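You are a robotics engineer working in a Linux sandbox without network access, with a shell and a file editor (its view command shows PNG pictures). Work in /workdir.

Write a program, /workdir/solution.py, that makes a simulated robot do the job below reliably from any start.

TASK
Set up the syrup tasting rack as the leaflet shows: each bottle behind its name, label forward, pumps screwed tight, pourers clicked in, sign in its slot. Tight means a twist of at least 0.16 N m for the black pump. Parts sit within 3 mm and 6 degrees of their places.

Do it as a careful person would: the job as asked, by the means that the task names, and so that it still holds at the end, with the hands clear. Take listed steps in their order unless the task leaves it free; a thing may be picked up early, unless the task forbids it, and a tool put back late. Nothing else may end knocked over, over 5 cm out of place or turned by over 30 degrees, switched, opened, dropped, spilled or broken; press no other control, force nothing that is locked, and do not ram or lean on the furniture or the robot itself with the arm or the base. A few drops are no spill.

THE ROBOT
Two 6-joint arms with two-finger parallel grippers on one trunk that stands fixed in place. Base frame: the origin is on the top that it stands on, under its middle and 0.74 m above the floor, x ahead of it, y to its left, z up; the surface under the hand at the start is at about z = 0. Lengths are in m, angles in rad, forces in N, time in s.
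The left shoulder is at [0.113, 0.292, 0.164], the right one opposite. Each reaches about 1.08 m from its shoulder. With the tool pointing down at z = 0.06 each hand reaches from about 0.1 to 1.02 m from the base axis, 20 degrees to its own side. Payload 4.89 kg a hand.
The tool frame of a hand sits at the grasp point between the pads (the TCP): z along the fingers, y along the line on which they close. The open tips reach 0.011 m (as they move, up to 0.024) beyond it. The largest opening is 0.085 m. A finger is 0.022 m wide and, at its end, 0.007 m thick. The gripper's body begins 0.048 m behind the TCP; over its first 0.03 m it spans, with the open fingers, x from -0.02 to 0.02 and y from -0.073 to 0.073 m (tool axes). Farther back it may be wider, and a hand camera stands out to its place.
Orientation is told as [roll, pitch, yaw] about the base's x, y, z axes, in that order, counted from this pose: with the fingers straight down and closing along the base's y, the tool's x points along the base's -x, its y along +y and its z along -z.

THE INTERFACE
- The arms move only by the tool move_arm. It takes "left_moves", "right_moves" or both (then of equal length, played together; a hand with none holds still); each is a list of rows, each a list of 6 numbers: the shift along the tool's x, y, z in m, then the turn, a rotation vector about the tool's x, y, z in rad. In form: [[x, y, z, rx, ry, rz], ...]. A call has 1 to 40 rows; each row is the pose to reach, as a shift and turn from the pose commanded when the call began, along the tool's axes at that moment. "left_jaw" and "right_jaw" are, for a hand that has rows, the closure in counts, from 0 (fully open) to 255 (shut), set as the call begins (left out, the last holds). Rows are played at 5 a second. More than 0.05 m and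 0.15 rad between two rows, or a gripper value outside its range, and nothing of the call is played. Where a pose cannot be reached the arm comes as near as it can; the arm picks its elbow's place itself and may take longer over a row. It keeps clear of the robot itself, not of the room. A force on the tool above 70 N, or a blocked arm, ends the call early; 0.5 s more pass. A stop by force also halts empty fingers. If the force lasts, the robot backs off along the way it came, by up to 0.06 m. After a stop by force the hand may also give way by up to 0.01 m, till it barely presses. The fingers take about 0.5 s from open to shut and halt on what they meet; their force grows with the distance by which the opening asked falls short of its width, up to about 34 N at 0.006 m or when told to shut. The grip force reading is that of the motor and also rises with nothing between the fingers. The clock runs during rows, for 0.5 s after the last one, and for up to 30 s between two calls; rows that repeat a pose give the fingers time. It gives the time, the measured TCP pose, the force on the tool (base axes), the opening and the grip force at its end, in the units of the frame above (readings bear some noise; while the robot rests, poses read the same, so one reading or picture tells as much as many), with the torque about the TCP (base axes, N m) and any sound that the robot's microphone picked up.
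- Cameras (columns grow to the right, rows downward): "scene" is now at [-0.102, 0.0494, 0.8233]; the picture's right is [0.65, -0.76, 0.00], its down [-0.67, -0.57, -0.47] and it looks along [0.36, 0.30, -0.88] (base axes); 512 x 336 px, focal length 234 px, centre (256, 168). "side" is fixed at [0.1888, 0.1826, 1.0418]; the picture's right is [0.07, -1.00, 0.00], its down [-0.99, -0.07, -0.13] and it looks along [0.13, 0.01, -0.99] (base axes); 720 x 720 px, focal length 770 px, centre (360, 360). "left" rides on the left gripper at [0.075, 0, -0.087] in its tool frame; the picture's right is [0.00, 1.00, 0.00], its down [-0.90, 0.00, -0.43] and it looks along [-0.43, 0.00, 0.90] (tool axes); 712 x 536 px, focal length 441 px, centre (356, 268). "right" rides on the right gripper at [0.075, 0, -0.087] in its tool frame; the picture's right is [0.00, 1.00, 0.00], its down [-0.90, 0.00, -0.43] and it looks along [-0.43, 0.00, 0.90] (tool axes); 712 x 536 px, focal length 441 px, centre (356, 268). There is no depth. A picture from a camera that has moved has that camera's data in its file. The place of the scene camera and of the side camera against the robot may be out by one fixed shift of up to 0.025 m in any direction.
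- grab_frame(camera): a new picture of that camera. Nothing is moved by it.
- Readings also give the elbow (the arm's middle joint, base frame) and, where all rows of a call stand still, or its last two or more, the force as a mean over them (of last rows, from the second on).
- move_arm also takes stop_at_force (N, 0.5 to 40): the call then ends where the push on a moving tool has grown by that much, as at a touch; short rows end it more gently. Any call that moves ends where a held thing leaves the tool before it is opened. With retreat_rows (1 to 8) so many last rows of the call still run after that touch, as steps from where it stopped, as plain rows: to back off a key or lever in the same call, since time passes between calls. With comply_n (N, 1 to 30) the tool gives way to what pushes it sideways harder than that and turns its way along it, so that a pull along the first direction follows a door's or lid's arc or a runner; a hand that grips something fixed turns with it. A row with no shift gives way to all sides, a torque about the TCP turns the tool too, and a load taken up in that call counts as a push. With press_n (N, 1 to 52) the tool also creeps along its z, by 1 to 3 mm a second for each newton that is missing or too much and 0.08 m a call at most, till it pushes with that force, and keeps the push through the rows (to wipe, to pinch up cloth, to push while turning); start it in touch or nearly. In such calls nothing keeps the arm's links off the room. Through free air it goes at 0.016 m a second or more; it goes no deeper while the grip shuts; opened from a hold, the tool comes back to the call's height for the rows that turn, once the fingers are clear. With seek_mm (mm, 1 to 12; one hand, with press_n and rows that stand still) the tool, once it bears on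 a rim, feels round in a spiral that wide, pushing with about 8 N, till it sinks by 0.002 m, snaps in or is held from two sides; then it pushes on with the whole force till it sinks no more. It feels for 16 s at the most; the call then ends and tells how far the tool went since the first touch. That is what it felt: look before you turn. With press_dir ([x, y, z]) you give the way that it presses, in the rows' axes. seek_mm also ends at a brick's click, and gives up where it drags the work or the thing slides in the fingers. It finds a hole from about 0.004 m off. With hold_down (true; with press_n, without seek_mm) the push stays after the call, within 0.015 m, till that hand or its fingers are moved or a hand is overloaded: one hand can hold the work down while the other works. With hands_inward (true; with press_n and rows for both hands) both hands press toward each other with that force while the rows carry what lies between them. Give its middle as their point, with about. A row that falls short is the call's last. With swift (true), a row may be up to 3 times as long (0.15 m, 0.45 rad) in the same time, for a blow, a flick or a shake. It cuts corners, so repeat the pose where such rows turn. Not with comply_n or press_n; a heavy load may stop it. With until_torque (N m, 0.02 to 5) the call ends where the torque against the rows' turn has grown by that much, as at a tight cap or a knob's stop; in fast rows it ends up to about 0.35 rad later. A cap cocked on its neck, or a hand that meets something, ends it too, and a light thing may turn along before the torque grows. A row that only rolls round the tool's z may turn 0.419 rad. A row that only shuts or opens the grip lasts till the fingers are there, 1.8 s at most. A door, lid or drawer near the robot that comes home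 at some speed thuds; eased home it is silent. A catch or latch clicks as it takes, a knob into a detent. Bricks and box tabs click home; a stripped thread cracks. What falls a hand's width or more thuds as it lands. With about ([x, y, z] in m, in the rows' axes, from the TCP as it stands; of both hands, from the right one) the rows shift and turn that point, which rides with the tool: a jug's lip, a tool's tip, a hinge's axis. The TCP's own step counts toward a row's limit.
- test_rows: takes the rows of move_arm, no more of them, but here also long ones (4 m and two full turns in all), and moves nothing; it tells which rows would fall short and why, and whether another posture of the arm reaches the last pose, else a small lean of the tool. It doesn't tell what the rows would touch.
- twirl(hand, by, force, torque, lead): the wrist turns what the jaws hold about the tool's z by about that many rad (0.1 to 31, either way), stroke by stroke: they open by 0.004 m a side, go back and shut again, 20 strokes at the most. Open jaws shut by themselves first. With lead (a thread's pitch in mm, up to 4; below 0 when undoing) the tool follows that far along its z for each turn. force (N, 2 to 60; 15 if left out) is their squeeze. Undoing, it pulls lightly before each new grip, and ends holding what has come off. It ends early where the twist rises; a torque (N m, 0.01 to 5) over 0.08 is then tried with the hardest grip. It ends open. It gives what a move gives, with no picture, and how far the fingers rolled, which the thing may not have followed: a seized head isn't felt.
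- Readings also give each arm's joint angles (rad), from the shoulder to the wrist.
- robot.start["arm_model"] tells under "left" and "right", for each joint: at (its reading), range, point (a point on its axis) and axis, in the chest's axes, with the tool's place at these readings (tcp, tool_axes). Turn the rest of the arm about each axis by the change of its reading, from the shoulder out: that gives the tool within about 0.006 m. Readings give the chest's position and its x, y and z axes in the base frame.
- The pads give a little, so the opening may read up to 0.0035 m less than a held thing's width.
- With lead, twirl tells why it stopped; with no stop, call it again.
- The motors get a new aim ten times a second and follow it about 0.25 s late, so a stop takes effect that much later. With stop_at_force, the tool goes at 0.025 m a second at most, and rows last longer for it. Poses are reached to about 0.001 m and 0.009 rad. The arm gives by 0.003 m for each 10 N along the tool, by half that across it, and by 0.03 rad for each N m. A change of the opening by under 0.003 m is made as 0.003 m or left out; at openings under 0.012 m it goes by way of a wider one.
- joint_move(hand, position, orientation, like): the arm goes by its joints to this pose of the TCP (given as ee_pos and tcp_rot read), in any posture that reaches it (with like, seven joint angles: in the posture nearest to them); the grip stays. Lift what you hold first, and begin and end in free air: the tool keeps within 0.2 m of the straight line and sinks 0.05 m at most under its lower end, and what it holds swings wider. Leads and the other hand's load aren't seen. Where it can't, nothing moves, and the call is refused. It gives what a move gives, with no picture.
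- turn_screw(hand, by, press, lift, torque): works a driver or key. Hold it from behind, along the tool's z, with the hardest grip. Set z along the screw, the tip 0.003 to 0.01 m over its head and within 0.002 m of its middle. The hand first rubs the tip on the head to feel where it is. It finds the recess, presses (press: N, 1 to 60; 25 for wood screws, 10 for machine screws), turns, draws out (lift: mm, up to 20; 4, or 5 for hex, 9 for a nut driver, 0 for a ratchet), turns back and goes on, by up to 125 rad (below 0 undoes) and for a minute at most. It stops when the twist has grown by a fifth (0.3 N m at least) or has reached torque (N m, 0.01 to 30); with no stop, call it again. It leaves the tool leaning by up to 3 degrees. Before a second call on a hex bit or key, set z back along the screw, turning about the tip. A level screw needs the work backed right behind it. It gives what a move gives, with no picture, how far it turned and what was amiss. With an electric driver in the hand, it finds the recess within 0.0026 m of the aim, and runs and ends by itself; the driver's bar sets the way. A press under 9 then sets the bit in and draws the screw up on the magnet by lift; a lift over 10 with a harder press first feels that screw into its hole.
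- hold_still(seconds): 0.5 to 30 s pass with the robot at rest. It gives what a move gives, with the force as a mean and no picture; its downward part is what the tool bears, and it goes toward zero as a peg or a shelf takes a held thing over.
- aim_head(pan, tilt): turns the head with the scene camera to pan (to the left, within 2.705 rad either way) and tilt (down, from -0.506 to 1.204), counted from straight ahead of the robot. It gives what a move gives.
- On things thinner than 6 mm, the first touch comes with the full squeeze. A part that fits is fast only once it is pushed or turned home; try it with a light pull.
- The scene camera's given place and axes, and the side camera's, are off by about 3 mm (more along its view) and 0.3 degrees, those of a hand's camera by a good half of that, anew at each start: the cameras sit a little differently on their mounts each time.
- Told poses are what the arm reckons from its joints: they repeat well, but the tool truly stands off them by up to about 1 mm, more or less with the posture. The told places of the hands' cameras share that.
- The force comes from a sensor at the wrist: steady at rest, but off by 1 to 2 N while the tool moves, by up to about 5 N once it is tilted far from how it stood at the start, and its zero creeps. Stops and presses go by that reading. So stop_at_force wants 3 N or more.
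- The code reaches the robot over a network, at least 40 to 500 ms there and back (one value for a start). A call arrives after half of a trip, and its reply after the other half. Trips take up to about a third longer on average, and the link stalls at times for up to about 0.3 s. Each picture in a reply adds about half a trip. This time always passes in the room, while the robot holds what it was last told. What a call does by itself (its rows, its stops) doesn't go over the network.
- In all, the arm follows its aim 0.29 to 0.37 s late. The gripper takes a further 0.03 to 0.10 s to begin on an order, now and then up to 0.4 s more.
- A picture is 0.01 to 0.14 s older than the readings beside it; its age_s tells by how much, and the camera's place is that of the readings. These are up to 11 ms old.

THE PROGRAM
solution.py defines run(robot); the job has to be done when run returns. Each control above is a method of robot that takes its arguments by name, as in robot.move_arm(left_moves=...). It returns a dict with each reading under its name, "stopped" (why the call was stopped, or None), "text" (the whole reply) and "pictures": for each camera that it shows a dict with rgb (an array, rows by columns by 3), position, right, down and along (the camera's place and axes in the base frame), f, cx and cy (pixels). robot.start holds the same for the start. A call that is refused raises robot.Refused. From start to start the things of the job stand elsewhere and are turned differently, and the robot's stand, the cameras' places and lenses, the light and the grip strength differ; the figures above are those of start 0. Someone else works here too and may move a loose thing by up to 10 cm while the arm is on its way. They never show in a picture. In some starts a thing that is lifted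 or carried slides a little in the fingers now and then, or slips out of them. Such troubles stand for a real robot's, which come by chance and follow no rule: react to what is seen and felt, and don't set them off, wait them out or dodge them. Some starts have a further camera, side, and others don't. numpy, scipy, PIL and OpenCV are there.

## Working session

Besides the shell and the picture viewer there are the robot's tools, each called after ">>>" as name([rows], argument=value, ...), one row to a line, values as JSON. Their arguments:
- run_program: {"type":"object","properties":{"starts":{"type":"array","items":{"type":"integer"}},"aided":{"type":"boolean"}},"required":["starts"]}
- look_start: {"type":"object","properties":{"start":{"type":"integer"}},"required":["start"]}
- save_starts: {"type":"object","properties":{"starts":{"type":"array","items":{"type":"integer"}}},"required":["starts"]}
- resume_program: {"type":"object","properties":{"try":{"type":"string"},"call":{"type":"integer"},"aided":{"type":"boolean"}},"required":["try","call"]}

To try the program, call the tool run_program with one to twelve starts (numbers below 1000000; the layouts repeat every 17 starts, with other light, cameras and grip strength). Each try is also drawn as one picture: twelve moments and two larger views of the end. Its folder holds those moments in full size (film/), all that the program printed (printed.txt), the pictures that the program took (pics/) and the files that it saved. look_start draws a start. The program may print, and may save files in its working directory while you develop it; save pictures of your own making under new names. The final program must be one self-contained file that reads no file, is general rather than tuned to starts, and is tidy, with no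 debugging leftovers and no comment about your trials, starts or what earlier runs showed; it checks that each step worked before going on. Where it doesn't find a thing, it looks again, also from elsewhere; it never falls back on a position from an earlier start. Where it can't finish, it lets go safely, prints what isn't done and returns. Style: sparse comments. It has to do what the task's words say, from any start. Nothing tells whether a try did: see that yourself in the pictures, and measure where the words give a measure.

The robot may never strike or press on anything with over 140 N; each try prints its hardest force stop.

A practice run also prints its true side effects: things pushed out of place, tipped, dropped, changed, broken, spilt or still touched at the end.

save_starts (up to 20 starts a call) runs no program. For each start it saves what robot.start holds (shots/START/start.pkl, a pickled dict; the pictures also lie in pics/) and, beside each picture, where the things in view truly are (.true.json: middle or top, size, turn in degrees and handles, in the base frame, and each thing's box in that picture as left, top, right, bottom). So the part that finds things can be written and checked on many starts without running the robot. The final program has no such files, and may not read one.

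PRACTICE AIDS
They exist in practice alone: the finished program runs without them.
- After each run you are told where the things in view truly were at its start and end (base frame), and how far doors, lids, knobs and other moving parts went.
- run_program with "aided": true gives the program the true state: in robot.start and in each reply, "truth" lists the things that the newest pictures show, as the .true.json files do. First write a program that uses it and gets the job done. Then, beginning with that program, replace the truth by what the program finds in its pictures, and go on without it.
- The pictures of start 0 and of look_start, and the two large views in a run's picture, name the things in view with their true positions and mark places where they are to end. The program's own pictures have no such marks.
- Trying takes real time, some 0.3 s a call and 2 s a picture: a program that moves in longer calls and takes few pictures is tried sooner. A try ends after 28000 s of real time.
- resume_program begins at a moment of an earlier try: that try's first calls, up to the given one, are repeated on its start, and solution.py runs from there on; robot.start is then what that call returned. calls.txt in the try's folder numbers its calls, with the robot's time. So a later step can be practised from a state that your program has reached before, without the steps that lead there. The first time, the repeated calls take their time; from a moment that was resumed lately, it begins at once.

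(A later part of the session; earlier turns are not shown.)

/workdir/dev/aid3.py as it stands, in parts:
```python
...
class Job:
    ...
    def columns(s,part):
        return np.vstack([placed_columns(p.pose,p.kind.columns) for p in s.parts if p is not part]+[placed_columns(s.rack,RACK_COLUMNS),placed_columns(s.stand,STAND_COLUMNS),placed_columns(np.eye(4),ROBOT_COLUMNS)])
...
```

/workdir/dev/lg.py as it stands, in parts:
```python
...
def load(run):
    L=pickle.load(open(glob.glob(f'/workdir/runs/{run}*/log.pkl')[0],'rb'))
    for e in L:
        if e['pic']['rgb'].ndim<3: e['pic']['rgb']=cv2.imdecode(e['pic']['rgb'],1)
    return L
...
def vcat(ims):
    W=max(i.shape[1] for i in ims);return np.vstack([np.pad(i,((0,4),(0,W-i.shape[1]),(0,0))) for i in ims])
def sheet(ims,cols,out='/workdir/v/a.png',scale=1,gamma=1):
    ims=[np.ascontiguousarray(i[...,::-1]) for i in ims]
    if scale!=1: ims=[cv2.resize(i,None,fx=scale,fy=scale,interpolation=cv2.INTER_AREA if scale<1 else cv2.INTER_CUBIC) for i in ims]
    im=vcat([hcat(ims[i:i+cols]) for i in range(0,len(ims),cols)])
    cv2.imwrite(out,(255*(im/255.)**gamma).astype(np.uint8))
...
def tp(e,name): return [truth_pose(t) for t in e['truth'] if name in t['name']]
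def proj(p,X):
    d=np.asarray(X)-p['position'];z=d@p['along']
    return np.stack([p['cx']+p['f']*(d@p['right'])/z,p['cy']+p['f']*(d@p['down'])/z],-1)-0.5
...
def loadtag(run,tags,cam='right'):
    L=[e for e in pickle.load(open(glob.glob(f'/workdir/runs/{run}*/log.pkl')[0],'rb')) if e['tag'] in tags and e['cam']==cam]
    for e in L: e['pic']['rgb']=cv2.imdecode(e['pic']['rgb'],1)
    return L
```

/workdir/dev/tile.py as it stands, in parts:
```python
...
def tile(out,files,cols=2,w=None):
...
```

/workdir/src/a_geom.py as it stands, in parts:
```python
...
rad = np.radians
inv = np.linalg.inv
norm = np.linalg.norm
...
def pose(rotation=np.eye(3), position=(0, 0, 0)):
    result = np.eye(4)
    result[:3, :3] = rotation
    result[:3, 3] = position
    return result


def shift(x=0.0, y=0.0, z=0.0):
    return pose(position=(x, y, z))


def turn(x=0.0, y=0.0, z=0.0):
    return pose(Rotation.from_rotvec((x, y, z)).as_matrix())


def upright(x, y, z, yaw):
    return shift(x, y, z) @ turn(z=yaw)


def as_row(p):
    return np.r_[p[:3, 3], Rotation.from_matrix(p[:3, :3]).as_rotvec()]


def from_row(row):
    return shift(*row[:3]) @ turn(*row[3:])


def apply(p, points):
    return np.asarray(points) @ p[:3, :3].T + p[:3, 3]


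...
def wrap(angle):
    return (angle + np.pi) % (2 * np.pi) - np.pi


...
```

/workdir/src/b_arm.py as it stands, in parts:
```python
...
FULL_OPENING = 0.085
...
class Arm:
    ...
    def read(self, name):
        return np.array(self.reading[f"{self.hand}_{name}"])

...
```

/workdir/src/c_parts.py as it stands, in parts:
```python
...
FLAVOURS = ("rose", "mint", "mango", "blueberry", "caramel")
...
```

View /workdir/v/a.png

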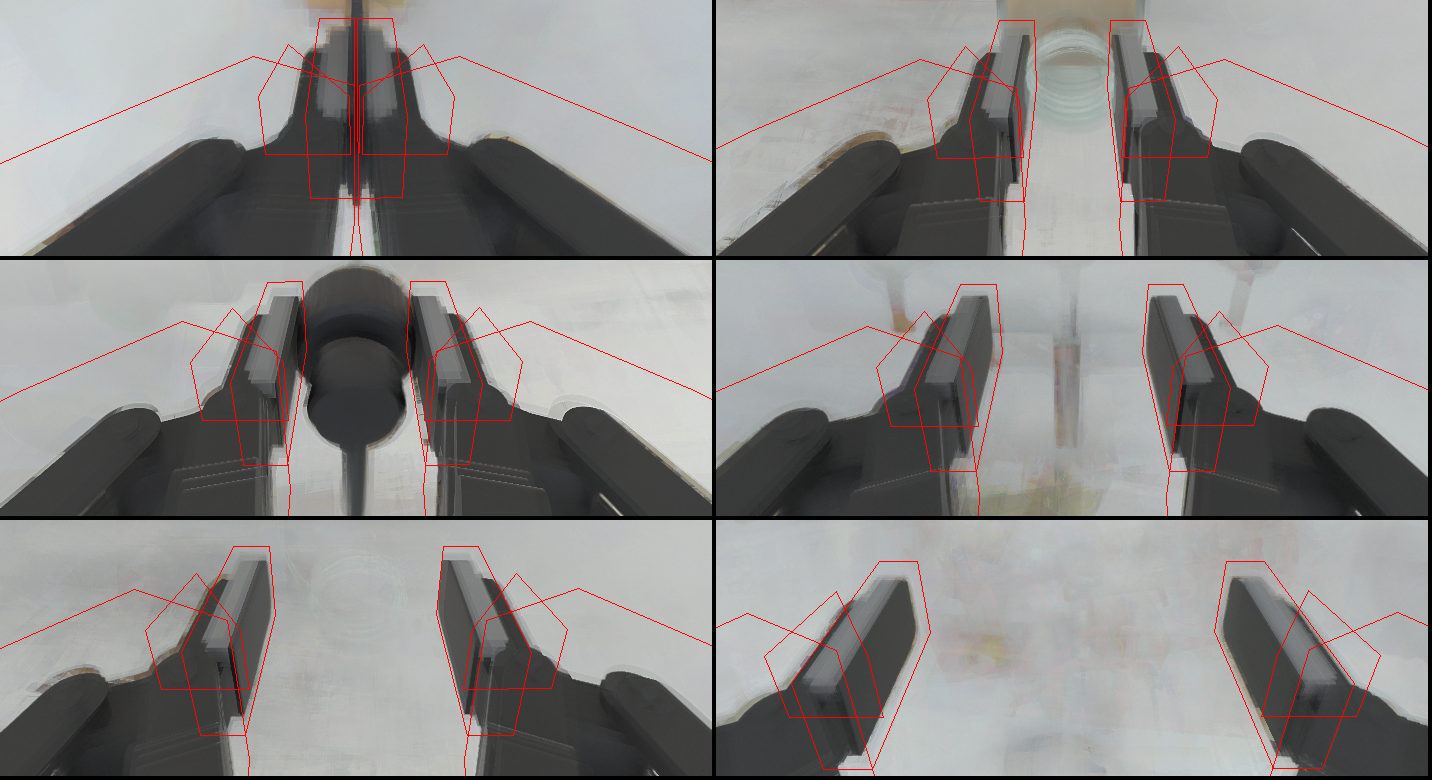

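```bash
cd /workdir && cat > src/d_view.py <<'E'


# ---------------------------------------------------------------- pictures
# A cue is a mix of the colour channels that is higher on a thing than beside it.

WARM = (1.0, 0.0, -1.0)
DARK = (-0.33, -0.34, -0.33)
PALE = (0.33, 0.34, 0.33)
HUES = dict(zip(FLAVOURS, rad([16, 168, 74, 274, 53])))
WOOD_HUE = rad(59)
CHROMA = np.array([[0.866, -0.866, 0.0], [0.5, 0.5, -1.0]])


def tint(hue):
    return tuple(np.array([np.cos(hue), np.sin(hue)]) @ CHROMA)


def hue_saturation_level(rgb):
    u, w = np.moveaxis(rgb @ CHROMA.T, -1, 0)
    level = rgb.mean(-1)
    return np.arctan2(w, u), np.hypot(u, w) / (level + 0.02), level


def finger_outline(opening):
    y, tip = opening / 2, 0.0225 - 0.0125 * (opening / FULL_OPENING) ** 2
    return np.array([(0.012, y + 0.009, tip), (0.012, y - 0.001, tip), (-0.012, y - 0.001, tip),
                     (-0.012, y - 0.001, -0.06), (0.02, 0.1, -0.06), (0.006, y + 0.034, tip - 0.034),
                     (0.006, y + 0.021, tip - 0.03), (0.007, y + 0.017, tip - 0.008)])


class View:
    """A picture of the hand camera, balanced so that the table top reads 1 in each channel."""

    def __init__(self, picture, tool, opening, mount):
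        self.tool, self.focal = tool, picture["f"]
        self.centre = np.array([picture["cx"], picture["cy"]]) - 0.5
        self.camera = pose(np.c_[picture["right"], picture["down"], picture["along"]], picture["position"]) @ mount
        rgb = np.asarray(picture["rgb"], np.float32)
        free = np.pad(np.ones(np.array(rgb.shape[:2]) - 4, np.float32), 2)
        for side in (1, -1):
            outline = self.project(apply(tool, finger_outline(opening) * (1, side, 1)))
            cv2.fillPoly(free, [np.int32(outline.round())], 0)
        pixels = rgb[free > 0][::7]
        darkest = pixels.min(1)
        self.image = np.dstack([rgb / np.median(pixels[darkest >= np.median(darkest)], 0), free])

    def project(self, points):
        local = apply(inv(self.camera), points)
        return self.centre + self.focal * local[..., :2] / np.maximum(local[..., 2:], 1e-3)

    def sample(self, pixels):
        """Colours at a grid of pixel places, and which of them are in the picture and clear of the fingers."""
        values = cv2.remap(self.image, np.float32(pixels), None, cv2.INTER_LINEAR)
        return values[..., :3], values[..., 3] > 0.99

    def hidden(self, points, columns):
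        if len(columns) == 0:
            return np.zeros(len(points), bool)
        ray = self.camera[:3, 3] - points
        below = (columns[:, 2] - points[:, 2:]) / ray[:, 2:]
        ray, offset = ray[:, None, :2], columns[:, :2] - points[:, None, :2]
        nearest = np.clip((offset * ray).sum(2) / ((ray * ray).sum(2) + 1e-9), 0, np.maximum(below, 0))
        return ((below > 0) & (norm(offset - nearest[..., None] * ray, axis=2) < columns[:, 3])).any(1)


# ---------------------------------------------------------------- outlines
# A shape is a table of edge points: place, direction, the normals of the two faces that meet there, cue.
# An edge shows where just one of its faces looks at the camera.

def rectangle(width, depth, corner=0.0):
    arc = np.linspace(0, np.pi / 2, 4 if corner else 1)
    return np.vstack([np.c_[x * (width / 2 - corner) + corner * np.cos(arc + k * np.pi / 2),
                            y * (depth / 2 - corner) + corner * np.sin(arc + k * np.pi / 2)]
                      for k, (x, y) in enumerate(((1, 1), (-1, 1), (-1, -1), (1, -1)))])


def circle(diameter):
    angles = np.arange(24) * np.pi / 12
    return diameter / 2 * np.c_[np.cos(angles), np.sin(angles)]


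def edge(start, end, left, right, cue, pitch):
    start, end = np.array(start), np.array(end)
    count = max(1, round(norm(end - start) / pitch))
    places = start + (np.arange(count)[:, None] + 0.5) / count * (end - start)
    return np.c_[places, np.tile(np.r_[(end - start) / norm(end - start), left, right, cue], (count, 1))]


def patch(corners, z, cue, pitch=0.003):
    return np.vstack([edge((*a, z), (*b, z), (0, 0, 1), (0, 0, 0), cue, pitch)
                      for a, b in zip(corners, np.roll(corners, -1, 0))])


def prism(corners, bottom, top, cue, pitch=0.003, ends=(1, 1)):
    sides = np.roll(corners, -1, 0) - corners
    normals = np.c_[sides[:, 1], -sides[:, 0], np.zeros(len(sides))] / norm(sides, axis=1)[:, None]
    edges = []
    for a, side, before, normal in zip(corners, sides, np.roll(normals, 1, 0), normals):
        edges.append(edge((*a, bottom), (*a, top), before, normal, cue, pitch))
        if ends[0]:
            edges.append(edge((*a, bottom), (*(a + side), bottom), normal, (0, 0, -1), cue, pitch))
        if ends[1]:
            edges.append(edge((*a, top), (*(a + side), top), (0, 0, 1), normal, cue, pitch))
    return np.vstack(edges)


def moved(p, shape):
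    vectors = shape[:, 3:12].reshape(-1, 3) @ p[:3, :3].T
    return np.c_[apply(p, shape[:, :3]), vectors.reshape(-1, 9), shape[:, 12:]]


def rod(start, end, diameter, cue, pitch=0.002):
    way = np.subtract(end, start)
    frame = pose(Rotation.align_vectors([way], [(0, 0, 1)])[0].as_matrix(), start)
    return moved(frame, prism(circle(diameter), 0, norm(way), cue, pitch, ends=(0, 0)))


# ---------------------------------------------------------------- fitting outlines to pictures

STEP = 0.5


def contrasts(view, shape, p, columns, reach):
    """For each edge point in sight: the contrast along its normal, and how motions shift it there."""
    shape = moved(p, shape)
    to_camera = view.camera[:3, 3] - shape[:, :3]
    left, right = ((shape[:, k:k + 3] * to_camera).sum(1) > 0 for k in (6, 9))
    shape[right, 3:6] *= -1
    shape = shape[left != right]
    shape = shape[~view.hidden(shape[:, :3], columns)]
    pixels = view.project(shape[:, :3])
    if len(shape) == 0:
        return np.zeros((0, 2 * reach + 1)), np.zeros((0, 12))
    along = view.project(shape[:, :3] + 1e-4 * shape[:, 3:6]) - pixels
    along /= norm(along, axis=1)[:, None] + 1e-12
    out = along[:, ::-1] * (-1, 1)
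    line = pixels[:, None] + STEP * np.arange(-reach - 2, reach + 3)[:, None] * out[:, None]
    samples = [view.sample(line + k * along[:, None]) for k in (-1.5, 0, 1.5)]
    level = (np.mean([rgb for rgb, _ in samples], 0) * shape[:, None, 12:]).sum(2)
    free = np.all([free for _, free in samples], 0)
    contrast = np.maximum(level[:, :-4] - level[:, 4:], 0) * free[:, :-4] * free[:, 4:]
    local = apply(inv(view.camera), shape[:, :3])
    slope = np.c_[out, -(out * local[:, :2]).sum(1) / local[:, 2]] * view.focal / local[:, 2:] / STEP
    own = slope @ (inv(view.camera) @ p)[:3, :3]
    motion = np.c_[own, np.cross(apply(inv(p), shape[:, :3]), own), -slope, -np.cross(local, slope)]
    seen = free[:, reach] & free[:, reach + 4]
    return contrast[seen], motion[seen]


def gather(views, shape, p, columns, reach):
    tables = [contrasts(view, shape, p, columns, reach) for view in views]
    return [np.vstack(column) for column in zip(*tables)]


def strength(contrast):
    return contrast ** 2 / (contrast ** 2 + 0.05 ** 2)


def search(views, shape, p, spread, columns):
    """The pose with the most edge support among many trials round p."""
    rng, reach, total = np.random.default_rng(0), 60, np.zeros(6)
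    for scale in (1.0, 0.5, 0.25, 0.12):
        contrast, motion = gather(views, shape, p @ from_row(total), columns, reach)
        if len(contrast) < 8:
            break
        trials = rng.normal(size=(1200, 6)) * spread * scale
        trials[0] = 0
        shifts = trials @ motion[:, :6].T
        blur = max(0.2 * np.sqrt(np.mean(shifts ** 2)), 0.6)
        support = cv2.GaussianBlur(np.pad(strength(contrast), ((0, 0), (1, 1))), (0, 1), blur, sigmaY=0.01)
        score = support[np.arange(len(support)), np.clip(shifts.round().astype(int) + reach + 1, 0, 2 * reach + 2)].mean(1)
        total += trials[np.argmax(score - 0.004 * (((total + trials) / (spread + 1e-9)) ** 2).sum(1))]
    return p @ from_row(total)


def fit(views, shape, start, spread, columns=(), mount_spread=np.zeros(6)):
    """Returns the shape's pose, the share of its edges that show, and a correction of the camera's mount."""
    spreads = np.r_[spread, mount_spread] + 1e-9
    p, mount, reach = search(views, shape, start, np.array(spread), columns), np.eye(4), 12
    offsets = np.arange(-reach, reach + 1)
    for width in (4, 3, 3, 2, 2, 2, 2):
        contrast, motion = gather(views, shape, p, columns, reach)
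        if len(contrast) < 8:
            return start, 0.0, mount
        pull = contrast ** 2 * np.exp(-0.5 * (offsets / width) ** 2)
        miss = pull @ offsets / (pull.sum(1) + 1e-12)
        weighted = motion.T * strength(np.sqrt(pull.max(1))) / (1 + (miss / 2) ** 2) / 9
        drift = np.r_[as_row(inv(start) @ p), as_row(mount)]
        step = np.linalg.solve(weighted @ motion + np.diag(spreads ** -2), weighted @ (1.5 * miss) - drift / spreads ** 2)
        p, mount = p @ from_row(step[:6]), mount @ from_row(step[6:])
        for view in views:
            view.camera = view.camera @ from_row(step[6:])
    return p, strength(contrast[:, reach - 1:reach + 2].max(1)).mean(), mount
E
cat > dev/vz.py <<'E'
exec(open('/workdir/dev/lg.py').read())
import time
for f in sorted(glob.glob('/workdir/src/[d-e]_*.py')): exec(open(f).read())
def V(e,mount=np.eye(4)): return View(e['pic'],e['tool'],e['opening'],mount)
def draw(view,shape,p,columns=(),zoom=2,box=None,col=(0,255,255),im=None):
    if im is None: im=cv2.resize(np.clip(view.image[...,:3]*170,0,255).astype(np.uint8),None,fx=zoom,fy=zoom,interpolation=cv2.INTER_CUBIC)
    s=moved(p,shape);tc=view.camera[:3,3]-s[:,:3]
    l,r=((s[:,k:k+3]*tc).sum(1)>0 for k in(6,9));s=s[l!=r];s=s[~view.hidden(s[:,:3],columns)]
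    uv=view.project(s[:,:3]);ok=view.sample(uv[None])[1][0] if len(uv) else []
    for u in uv[ok]:
        x,y=((u+.5)*zoom-.5).round().astype(int);im[max(y-zoom//3,0):y+1,max(x-zoom//3,0):x+1]=col
    if box is not None:
        c=((view.project(p[:3,3]+(0,0,box[2]))+.5)*zoom).astype(int);im=np.pad(im,((2000,2000),(2000,2000),(0,0)))[c[1]+2000-box[1]*zoom:c[1]+2000+box[1]*zoom,c[0]+2000-box[0]*zoom:c[0]+2000+box[0]*zoom].copy()
    return im
def err(P,T):
    d=as_row(inv(T)@P);return np.r_[d[:3]*1000,np.degrees(d[3:])]
np.set_printoptions(precision=1,suppress=True,linewidth=170)
E
cat > /tmp/a.py <<'E'
exec(open('/workdir/dev/vz.py').read())
L=loadtag('015_start62',['over','placed','survey'])
def ortho(view,P,z,x0,x1,y0,y1,res):
    X,Y=np.meshgrid(np.arange(x0,x1,res),np.arange(y1,y0,-res))
    rgb,ok=view.sample(view.project(apply(P,np.dstack([X,Y,0*X+z]))))
    return np.clip(rgb*170*(0.4+0.6*ok[...,None]),0,255).astype(np.uint8)
e=L[0];R=tp(e,'rack')[0]
ims=[]
for e in (L[0],L[1],L[4],L[5]):
    im=ortho(V(e),R,.04,-.23,.23,-.05,.05,.00025)
    for x in np.arange(-.22,.23,.01): im[:8,round((x+.23)/.00025)]=(255,0,0)
    ims.append(im)
sheet(ims,1)
E
python /tmp/a.py
```

```text
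(no output)
```

View /workdir/v/a.png

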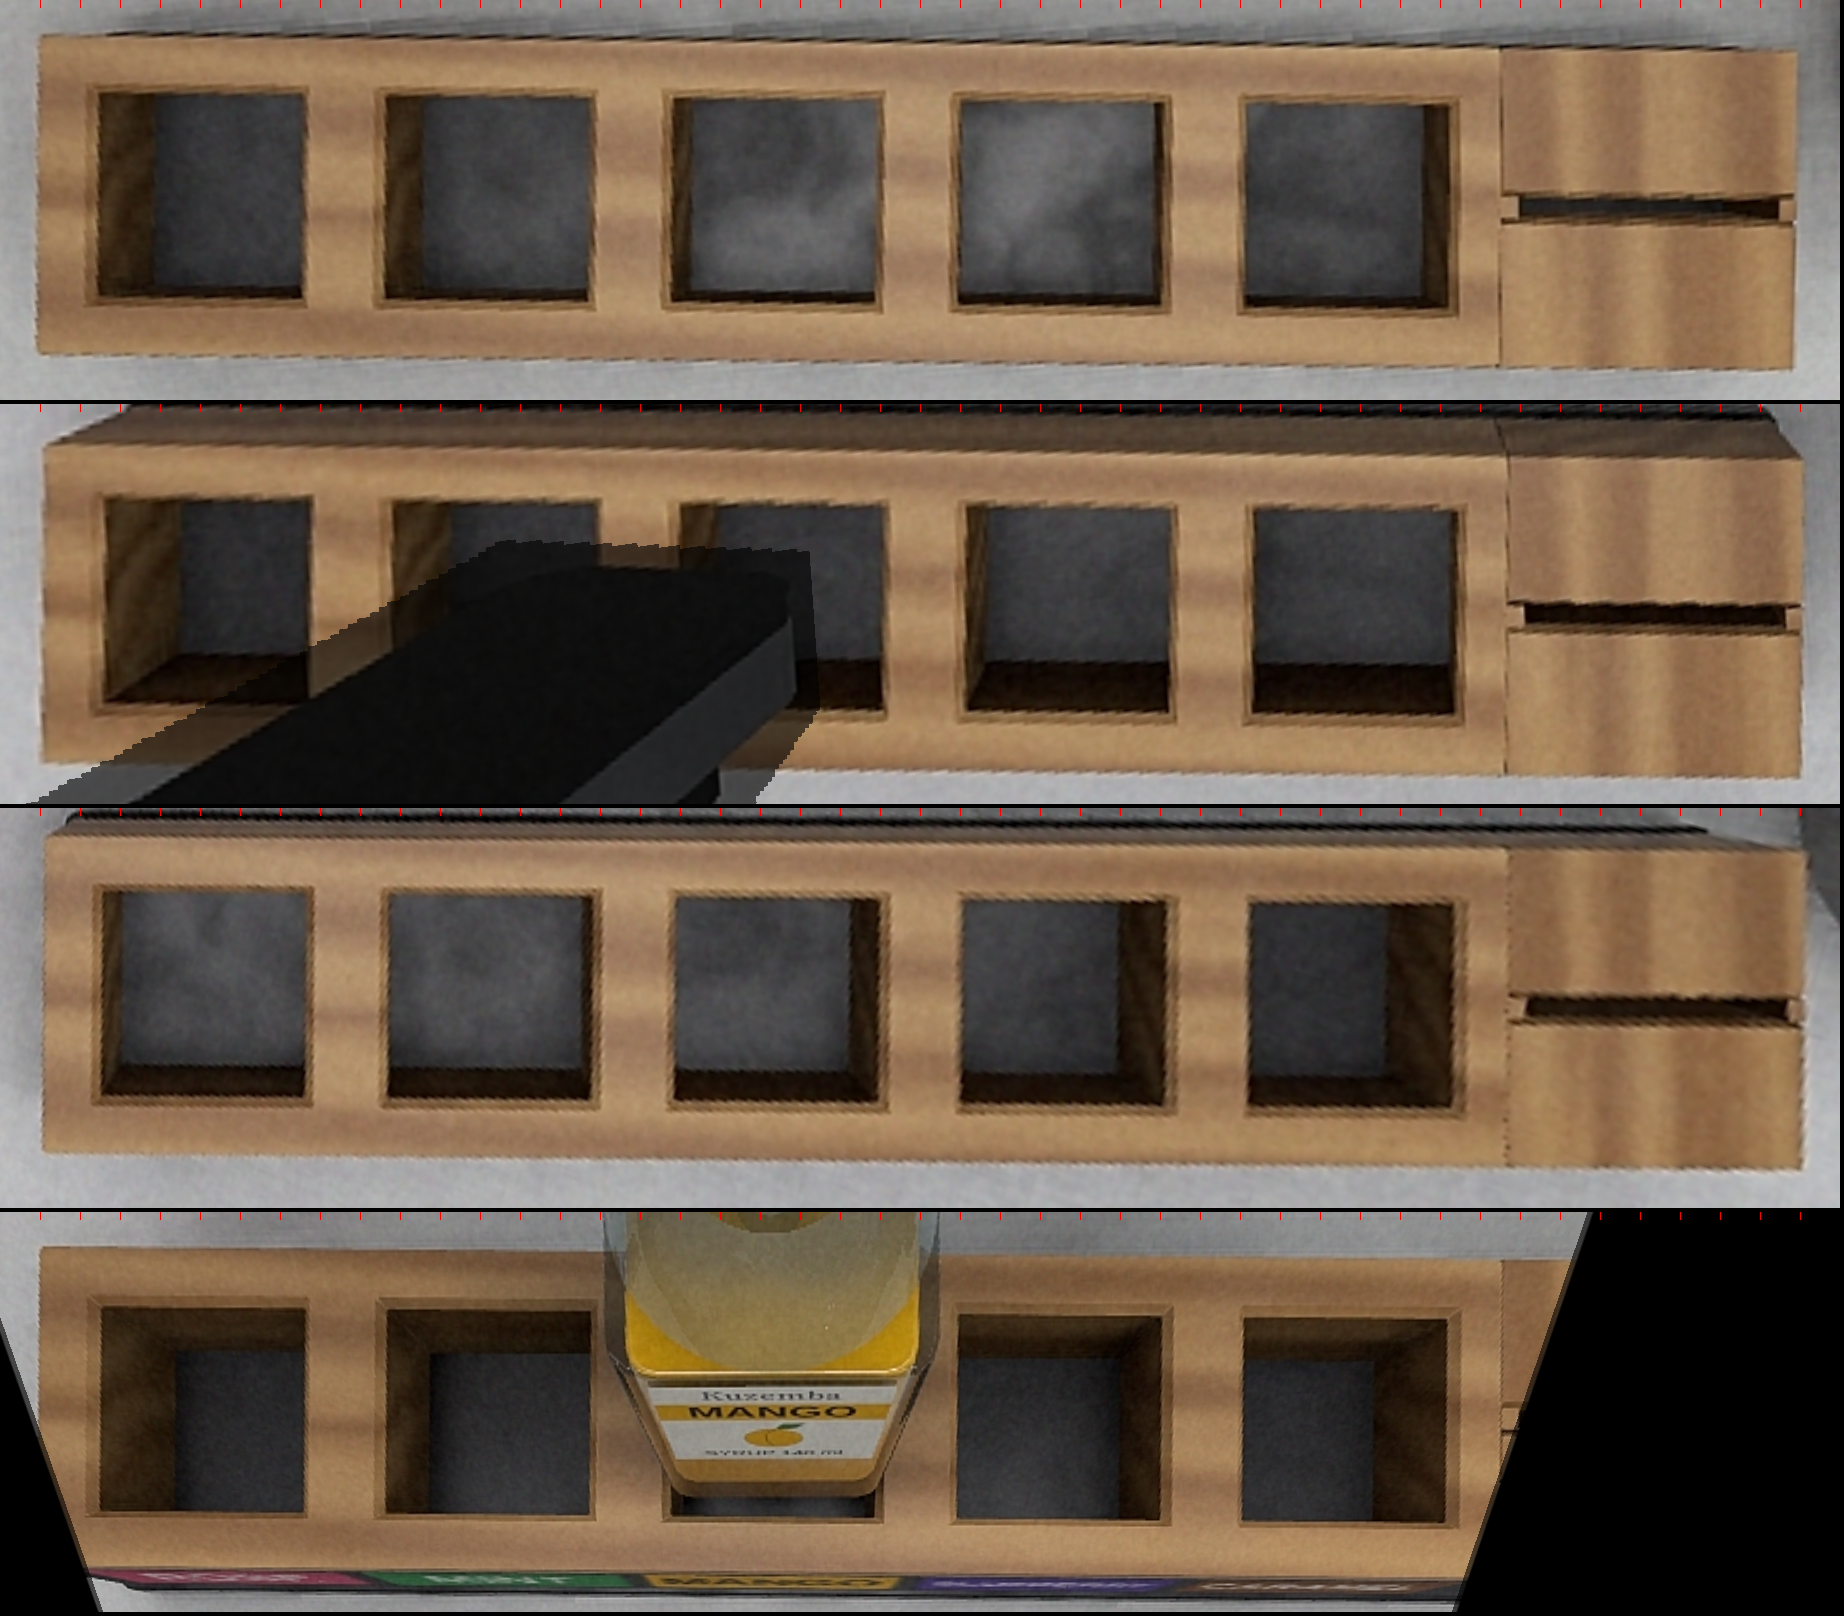

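```bash
cd /workdir && cat >> dev/vz.py <<'E'
def ortho(view,P,z,x0,x1,y0,y1,res,grid=True):
    X,Y=np.meshgrid(np.arange(x0,x1,res),np.arange(y1,y0,-res))
    rgb,ok=view.sample(view.project(apply(P,np.dstack([X,Y,0*X+z]))))
    im=np.clip(255*(rgb*0.7*(0.6+0.4*ok[...,None]))**0.7,0,255).astype(np.uint8)
    if grid:
        for x in np.arange(np.ceil(x0*100),x1*100):
            for y in np.arange(np.ceil(y0*100),y1*100):
                i,j=round((y1-y/100)/res),round((x/100-x0)/res);im[i:i+2,j:j+2]=(255,0,0) if x and y else (0,0,255)
    return im
E
cat > /tmp/a.py <<'E'
exec(open('/workdir/dev/vz.py').read())
L=load('015_start62')
S=tp(L[0],'pump stand')[0];B=tp(L[0],'block')[0];G=tp(L[1],'sign rest')[0]
print([err(P,S) for P in tp(L[0],'black pump')],[err(P,B) for P in tp(L[0],'steel')],[err(P,G) for P in tp(L[1],'tasting sign')])
r=.00025
a=vcat([ortho(V(L[59]),S,.103,-.11,.11,-.04,.04,r),ortho(V(L[59]),S,.006,-.11,.11,-.04,.04,r),ortho(V(L[3]),S,.103,-.11,.11,-.05,.04,r)])
b=vcat([ortho(V(L[66]),B,.025,-.07,.07,-.03,.03,r),ortho(V(L[89]),G,.026,-.07,.07,-.035,.035,r),ortho(V(L[90]),G,.026,-.07,.07,-.035,.035,r),ortho(V(L[90]),G,.006,-.07,.07,-.035,.035,r)])
sheet([a,b],2)
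E
python /tmp/a.py
```

```text
[array([ 67.3,  -0.9, 103.5,   0. ,   0. ,   0. ]), array([ -0.7,  -0.2, 103.5,   0. ,   0. ,   0. ]), array([-67.9,  -0.2, 103.5,   0. ,   0. ,   0. ])] [array([-32.5,   0.4,  25. ,   0. ,   0. ,  -0. ]), array([34. , -0.1, 25. ,  0. ,  0. , -0. ])] [array([ 0.,  0.,  6.,  0.,  0., -0.])]
```

View /workdir/v/a.png

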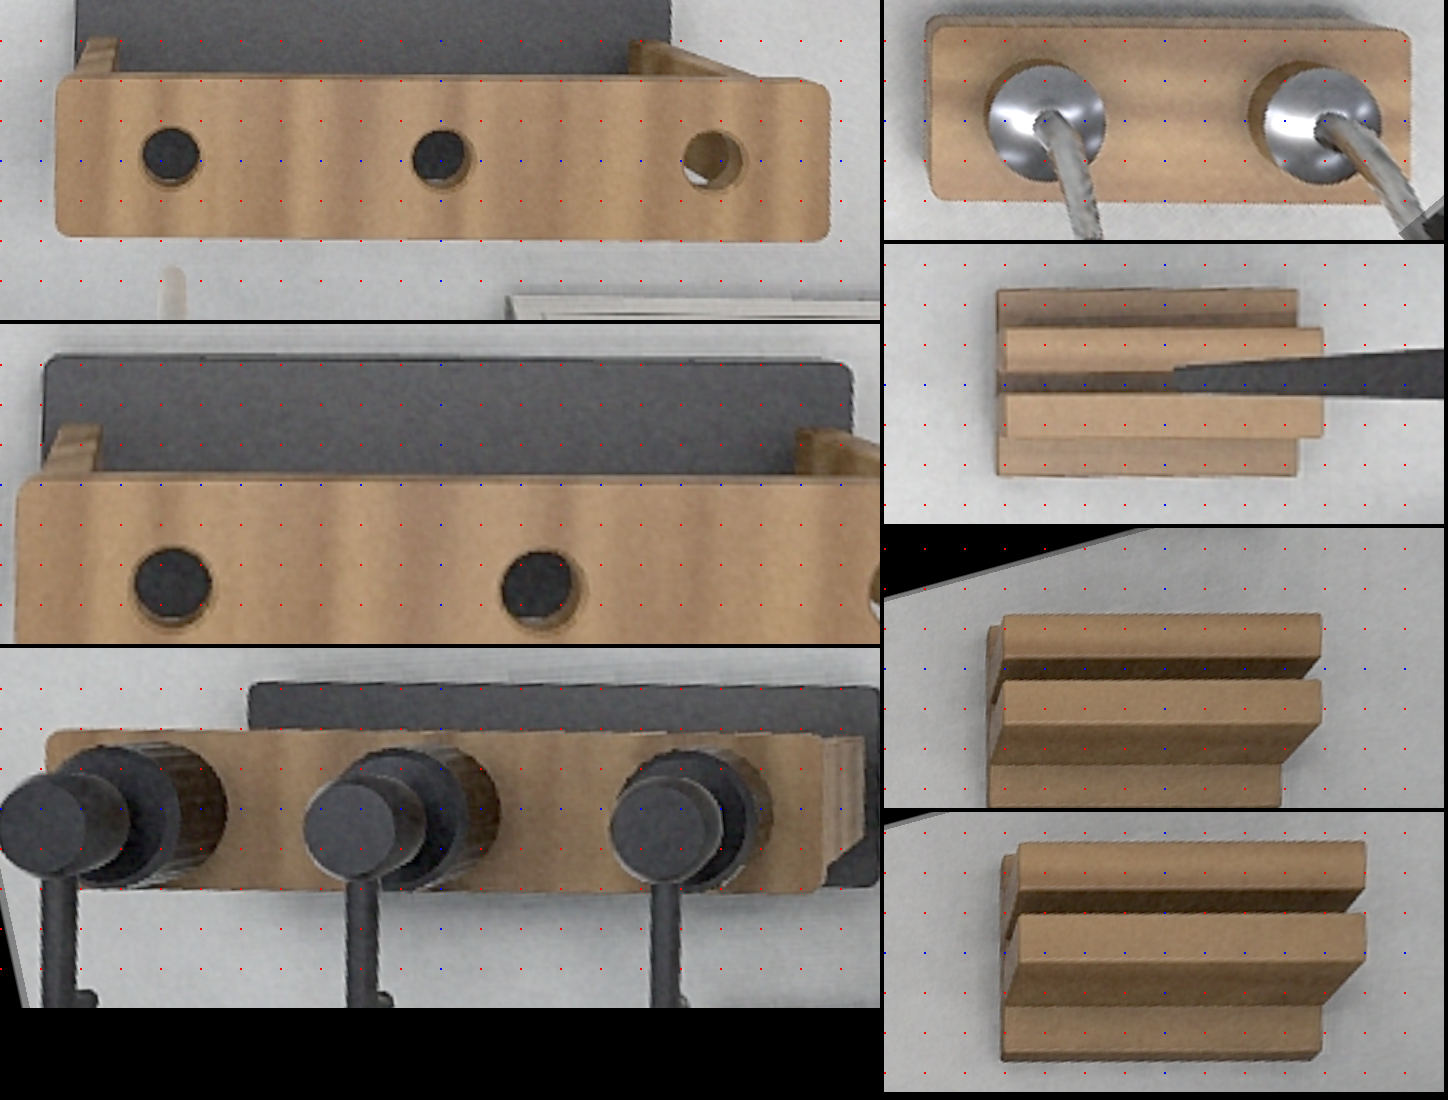

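```bash
cd /workdir && cat > src/e_looks.py <<'E'


# ---------------------------------------------------------------- what the things look like

def opposite(cue):
    return tuple(-np.array(cue))


RACK_SHAPE = np.vstack([prism(rectangle(0.44, 0.08), 0.02, 0.04, WARM, 0.006, ends=(0, 1)),
                        patch(rectangle(0.066, 0.005) + (SLOT, 0), 0.038, opposite(WARM), 0.006)]
                       + [patch(rectangle(0.0515, 0.0515) + (x, 0), 0.038, opposite(WARM), 0.006) for x in POCKETS])
STAND_SHAPE = np.vstack([prism(rectangle(0.194, 0.040, 0.004), 0.098, 0.103, WARM, 0.005)])
BLOCK_SHAPE = prism(rectangle(0.120, 0.044, 0.004), 0.0, 0.025, WARM, 0.004)
REST_SHAPE = np.vstack([prism(rectangle(0.08, 0.05), 0.0, 0.006, WARM, 0.004),
                        prism(rectangle(0.08, 0.027), 0.006, 0.026, WARM, 0.004, ends=(0, 1))])
FRONT = shift(y=-0.0252) @ turn(x=np.pi / 2)
LABEL_SHAPE = moved(FRONT, np.vstack([patch(rectangle(0.040, 0.039) + (0, 0.0495), 0, PALE, 0.002),
                                      patch(rectangle(0.040, 0.008) + (0, 0.056), 0, DARK, 0.002)]))
SYRUP_SHAPES = {name: patch(rectangle(0.045, 0.045, 0.004), 0.070, tint(hue)) for name, hue in HUES.items()}
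PUMP_SHAPE = np.vstack([prism(circle(0.034), 0.0, 0.020, DARK), prism(circle(0.022), 0.029, 0.041, DARK),
                        rod((0, -0.012, 0.037), (0, -0.044, 0.037), 0.007, DARK)])
SIGN_SHAPE = prism(rectangle(0.064, 0.004), 0.0, 0.110, DARK)


# ---------------------------------------------------------------- finding things on the table

CELL = 0.0025
TABLE = np.stack(np.meshgrid(np.arange(-0.1, 0.8, CELL), np.arange(-0.3, 0.65, CELL)), -1)


def is_wood(rgb):
    hue, saturation, level = hue_saturation_level(rgb)
    return (abs(hue - WOOD_HUE) < rad(8)) & (saturation > 0.27) & (level > 0.3)


def is_black(rgb):
    _, saturation, level = hue_saturation_level(rgb)
    return (level < 0.42) & (saturation < 0.25)


def is_syrup(name):
    def test(rgb):
        hue, saturation, level = hue_saturation_level(rgb)
        tolerance = rad(10 if name in ("mango", "caramel") else 25)
        return (abs(wrap(hue - HUES[name])) < tolerance) & (saturation > 0.1) & (level > 0.2)
    return test


def chart(views, z, test):
    """How well the views agree, from -1 to 1, that a point at this height passes the test."""
    points = np.dstack([TABLE, np.full(TABLE.shape[:2], z)])
    votes = count = 0
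    for view in views:
        rgb, free = view.sample(view.project(points))
        free &= rgb.min(-1) < 1.15
        votes, count = votes + free * (2.0 * test(rgb) - 1), count + free
    return np.float32(votes / (count + 0.3))


def scan(layers, size, yaws, columns):
    """The best upright pose and its score; each layer is a chart and a stencil (where yes, where no)."""
    span = CELL * np.arange(-int(size / 2 / CELL), int(size / 2 / CELL) + 1)
    x, y = np.meshgrid(span, span)
    allowed = np.ones(TABLE.shape[:2], bool)
    for column in columns:
        allowed &= norm(TABLE - column[:2], axis=2) > column[3] + 0.012
    best = (-1.0, np.eye(4))
    for yaw in yaws:
        score = 0
        for values, stencil in layers:
            yes, no = stencil(x * np.cos(yaw) + y * np.sin(yaw), y * np.cos(yaw) - x * np.sin(yaw))
            kernel = np.float32(yes / yes.sum() - (no & ~yes) / (no & ~yes).sum()) / 2 / len(layers)
            score = score + cv2.filter2D(values, -1, kernel, borderType=cv2.BORDER_CONSTANT)
        cell = np.unravel_index(np.argmax(np.where(allowed, score, -1)), score.shape)
        if score[cell] > best[0]:
            best = (score[cell], upright(*TABLE[cell], 0, yaw))
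    return best[1], best[0]


def within(x, y, width, depth):
    return (abs(x) < width / 2) & (abs(y) < depth / 2)


def slab(width, depth, holes=(), hole=0.0):
    def stencil(x, y):
        solid = within(x, y, width, depth)
        for centre in holes:
            solid &= ~within(x - centre, y, hole, hole)
        return solid, within(x, y, width + 0.024, depth + 0.024)
    return stencil
E
cat > dev/surv.py <<'E'
exec(open('/workdir/dev/vz.py').read())
SR=[r for r in RUNS if r[:3] in('015','016')]
def truth_all(L):
    T={}
    for e in L:
        for t in e['truth']: T[(t['name'],tuple(t['centre']))]=t
    return dict(truth=list(T.values()))
E
cat > /tmp/a.py <<'E'
exec(open('/workdir/dev/surv.py').read())
for r in SR:
    L=loadtag(r,['survey']);T=truth_all(L);views=[V(e) for e in L];t0=time.time()
    R,s=scan([(chart(views,.04,is_wood),slab(.44,.08,POCKETS,.052))],.48,rad(np.arange(0,360,3)),[])
    t1=time.time()
    R2,q,m=fit(views,RACK_SHAPE,R,(.003,.003,0,0,0,.02))
    R3,q3,m=fit(views,RACK_SHAPE,R2,(.001,.001,0,0,0,.003),mount_spread=(.002,.002,.003,.004,.004,.004))
    t2=time.time()
    print(r,'%.2f'%s,err(R,tp(T,'rack')[0])[[0,1,5]],'%.2f'%q,err(R2,tp(T,'rack')[0])[[0,1,5]],'%.2f'%q3,err(R3,tp(T,'rack')[0])[[0,1,5]],'mount',err(m,np.eye(4))[:3],(err(m,np.eye(4))[3:]*10),'%.1f %.1f'%(t1-t0,t2-t1))
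E
python /tmp/a.py
```

```text
015_start55 0.73 [-0.1  1.4  0. ] 0.90 [-0.7  0.3  0.2] 0.93 [-0.1  0.   0.3] mount [ 1.2  0.4 -0.7] [ 0.8  0.2 -1.8] 0.9 0.5
015_start60 0.67 [ 0.4 -0.3  1. ] 0.62 [ 2.6 -2.4  0.4] 0.93 [ 1.4 -1.1  0.2] mount [-2.1  0.5  0.9] [ 0.8 -1.6  0.9] 0.9 0.4
015_start62 0.71 [ 0.7  0.8 -2. ] 0.91 [ 0.6 -0.4 -0.5] 0.95 [ 0.5 -0.1 -0.5] mount [-0.7  0.9 -0.1] [ 0.9 -0.9 -0.3] 0.8 0.4
015_start64 0.72 [1.7 2.7 1. ] 0.58 [ 0.7 -0.3  0.3] 0.92 [0.6 0.4 0.1] mount [-0.8 -2.  -2.1] [ 1.1 -0.4  0.8] 0.8 0.4
016_start101 0.73 [1.5 4.  1. ] 0.73 [1.3 2.8 0.5] 0.93 [1.1 1.2 0.4] mount [ 0.4 -0.5 -3.7] [1.1 1.4 1. ] 0.8 0.5
016_start102 0.69 [ 0.2  1.6 -1. ] 0.85 [0.1 1.7 0.2] 0.94 [-0.8  1.1  0.4] mount [ 0.4  1.4 -2.6] [-0.2 -0.9  1.4] 0.8 0.4
016_start103 0.74 [-2.8 -0.7 -0. ] 0.78 [-1.3 -0.8  0.2] 0.91 [-2.1 -0.8  0.2] mount [ 0.1 -0.4 -0. ] [-0.7 -3.  -0.1] 0.8 0.4
016_start104 0.65 [0.3 2.5 1. ] 0.55 [1.5 1.3 0.1] 0.94 [ 0.1 -0.6  0.2] mount [ 1.   2.1 -2.9] [-1.7 -0.3 -0.4] 0.9 0.5
016_start105 0.75 [-2.4  1.2  0. ] 0.87 [-0.8  0.3  0.2] 0.94 [-1.   0.8  0.3] mount [-0.7  1.   1.9] [ 1.6 -1.  -0.6] 0.9 0.4
016_start106 0.70 [-0.1  1.4  0. ] 0.84 [ 0.9 -0.4  0.4] 0.93 [ 0.6 -0.3  0.3] mount [0.3 2.1 1.1] [ 0.9  0.8 -0.3] 0.9 0.5
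016_start107 0.70 [ 1.7 -0.5 -1. ] 0.91 [ 0.7 -0.9  0.1] 0.94 [ 0.4 -1.3  0.2] mount [ 0.2  1.1 -1.5] [-0.2 -1.   0.8] 0.9 0.4
016_start108 0.69 [ 0.2  0.7 -1. ] 0.82 [ 1.2 -0.6 -0.2] 0.92 [ 1.1 -1.1 -0. ] mount [ 1.4  1.4 -2.6] [-0.2 -0.3 -0.1] 0.9 0.5
016_start109 0.72 [1.2 1.7 1. ] 0.88 [1.4 1.1 0.2] 0.93 [ 0.9 -0.2  0.1] mount [-0.7  0.5 -3.6] [-0.5  1.3  1.4] 1.0 0.5
016_start110 0.69 [1.5 1.4 1. ] 0.86 [ 0.3 -0.6 -0.4] 0.91 [-0.2  0.1 -0.4] mount [-0.9 -0.4  1.8] [-0.4 -0.7 -0.1] 0.9 0.4
016_start55 0.73 [-0.1  1.4  0. ] 0.90 [-0.6  0.5  0.2] 0.93 [-0.1  0.4  0.3] mount [ 1.  -0.  -0.3] [ 0.4  0.4 -1.5] 0.9 0.4
016_start64 0.72 [1.7 2.7 1. ] 0.58 [0.8 0.  0.2] 0.92 [0.7 0.6 0.1] mount [-0.5 -1.5 -2. ] [ 1.7 -0.7  1. ] 0.8 0.4
```

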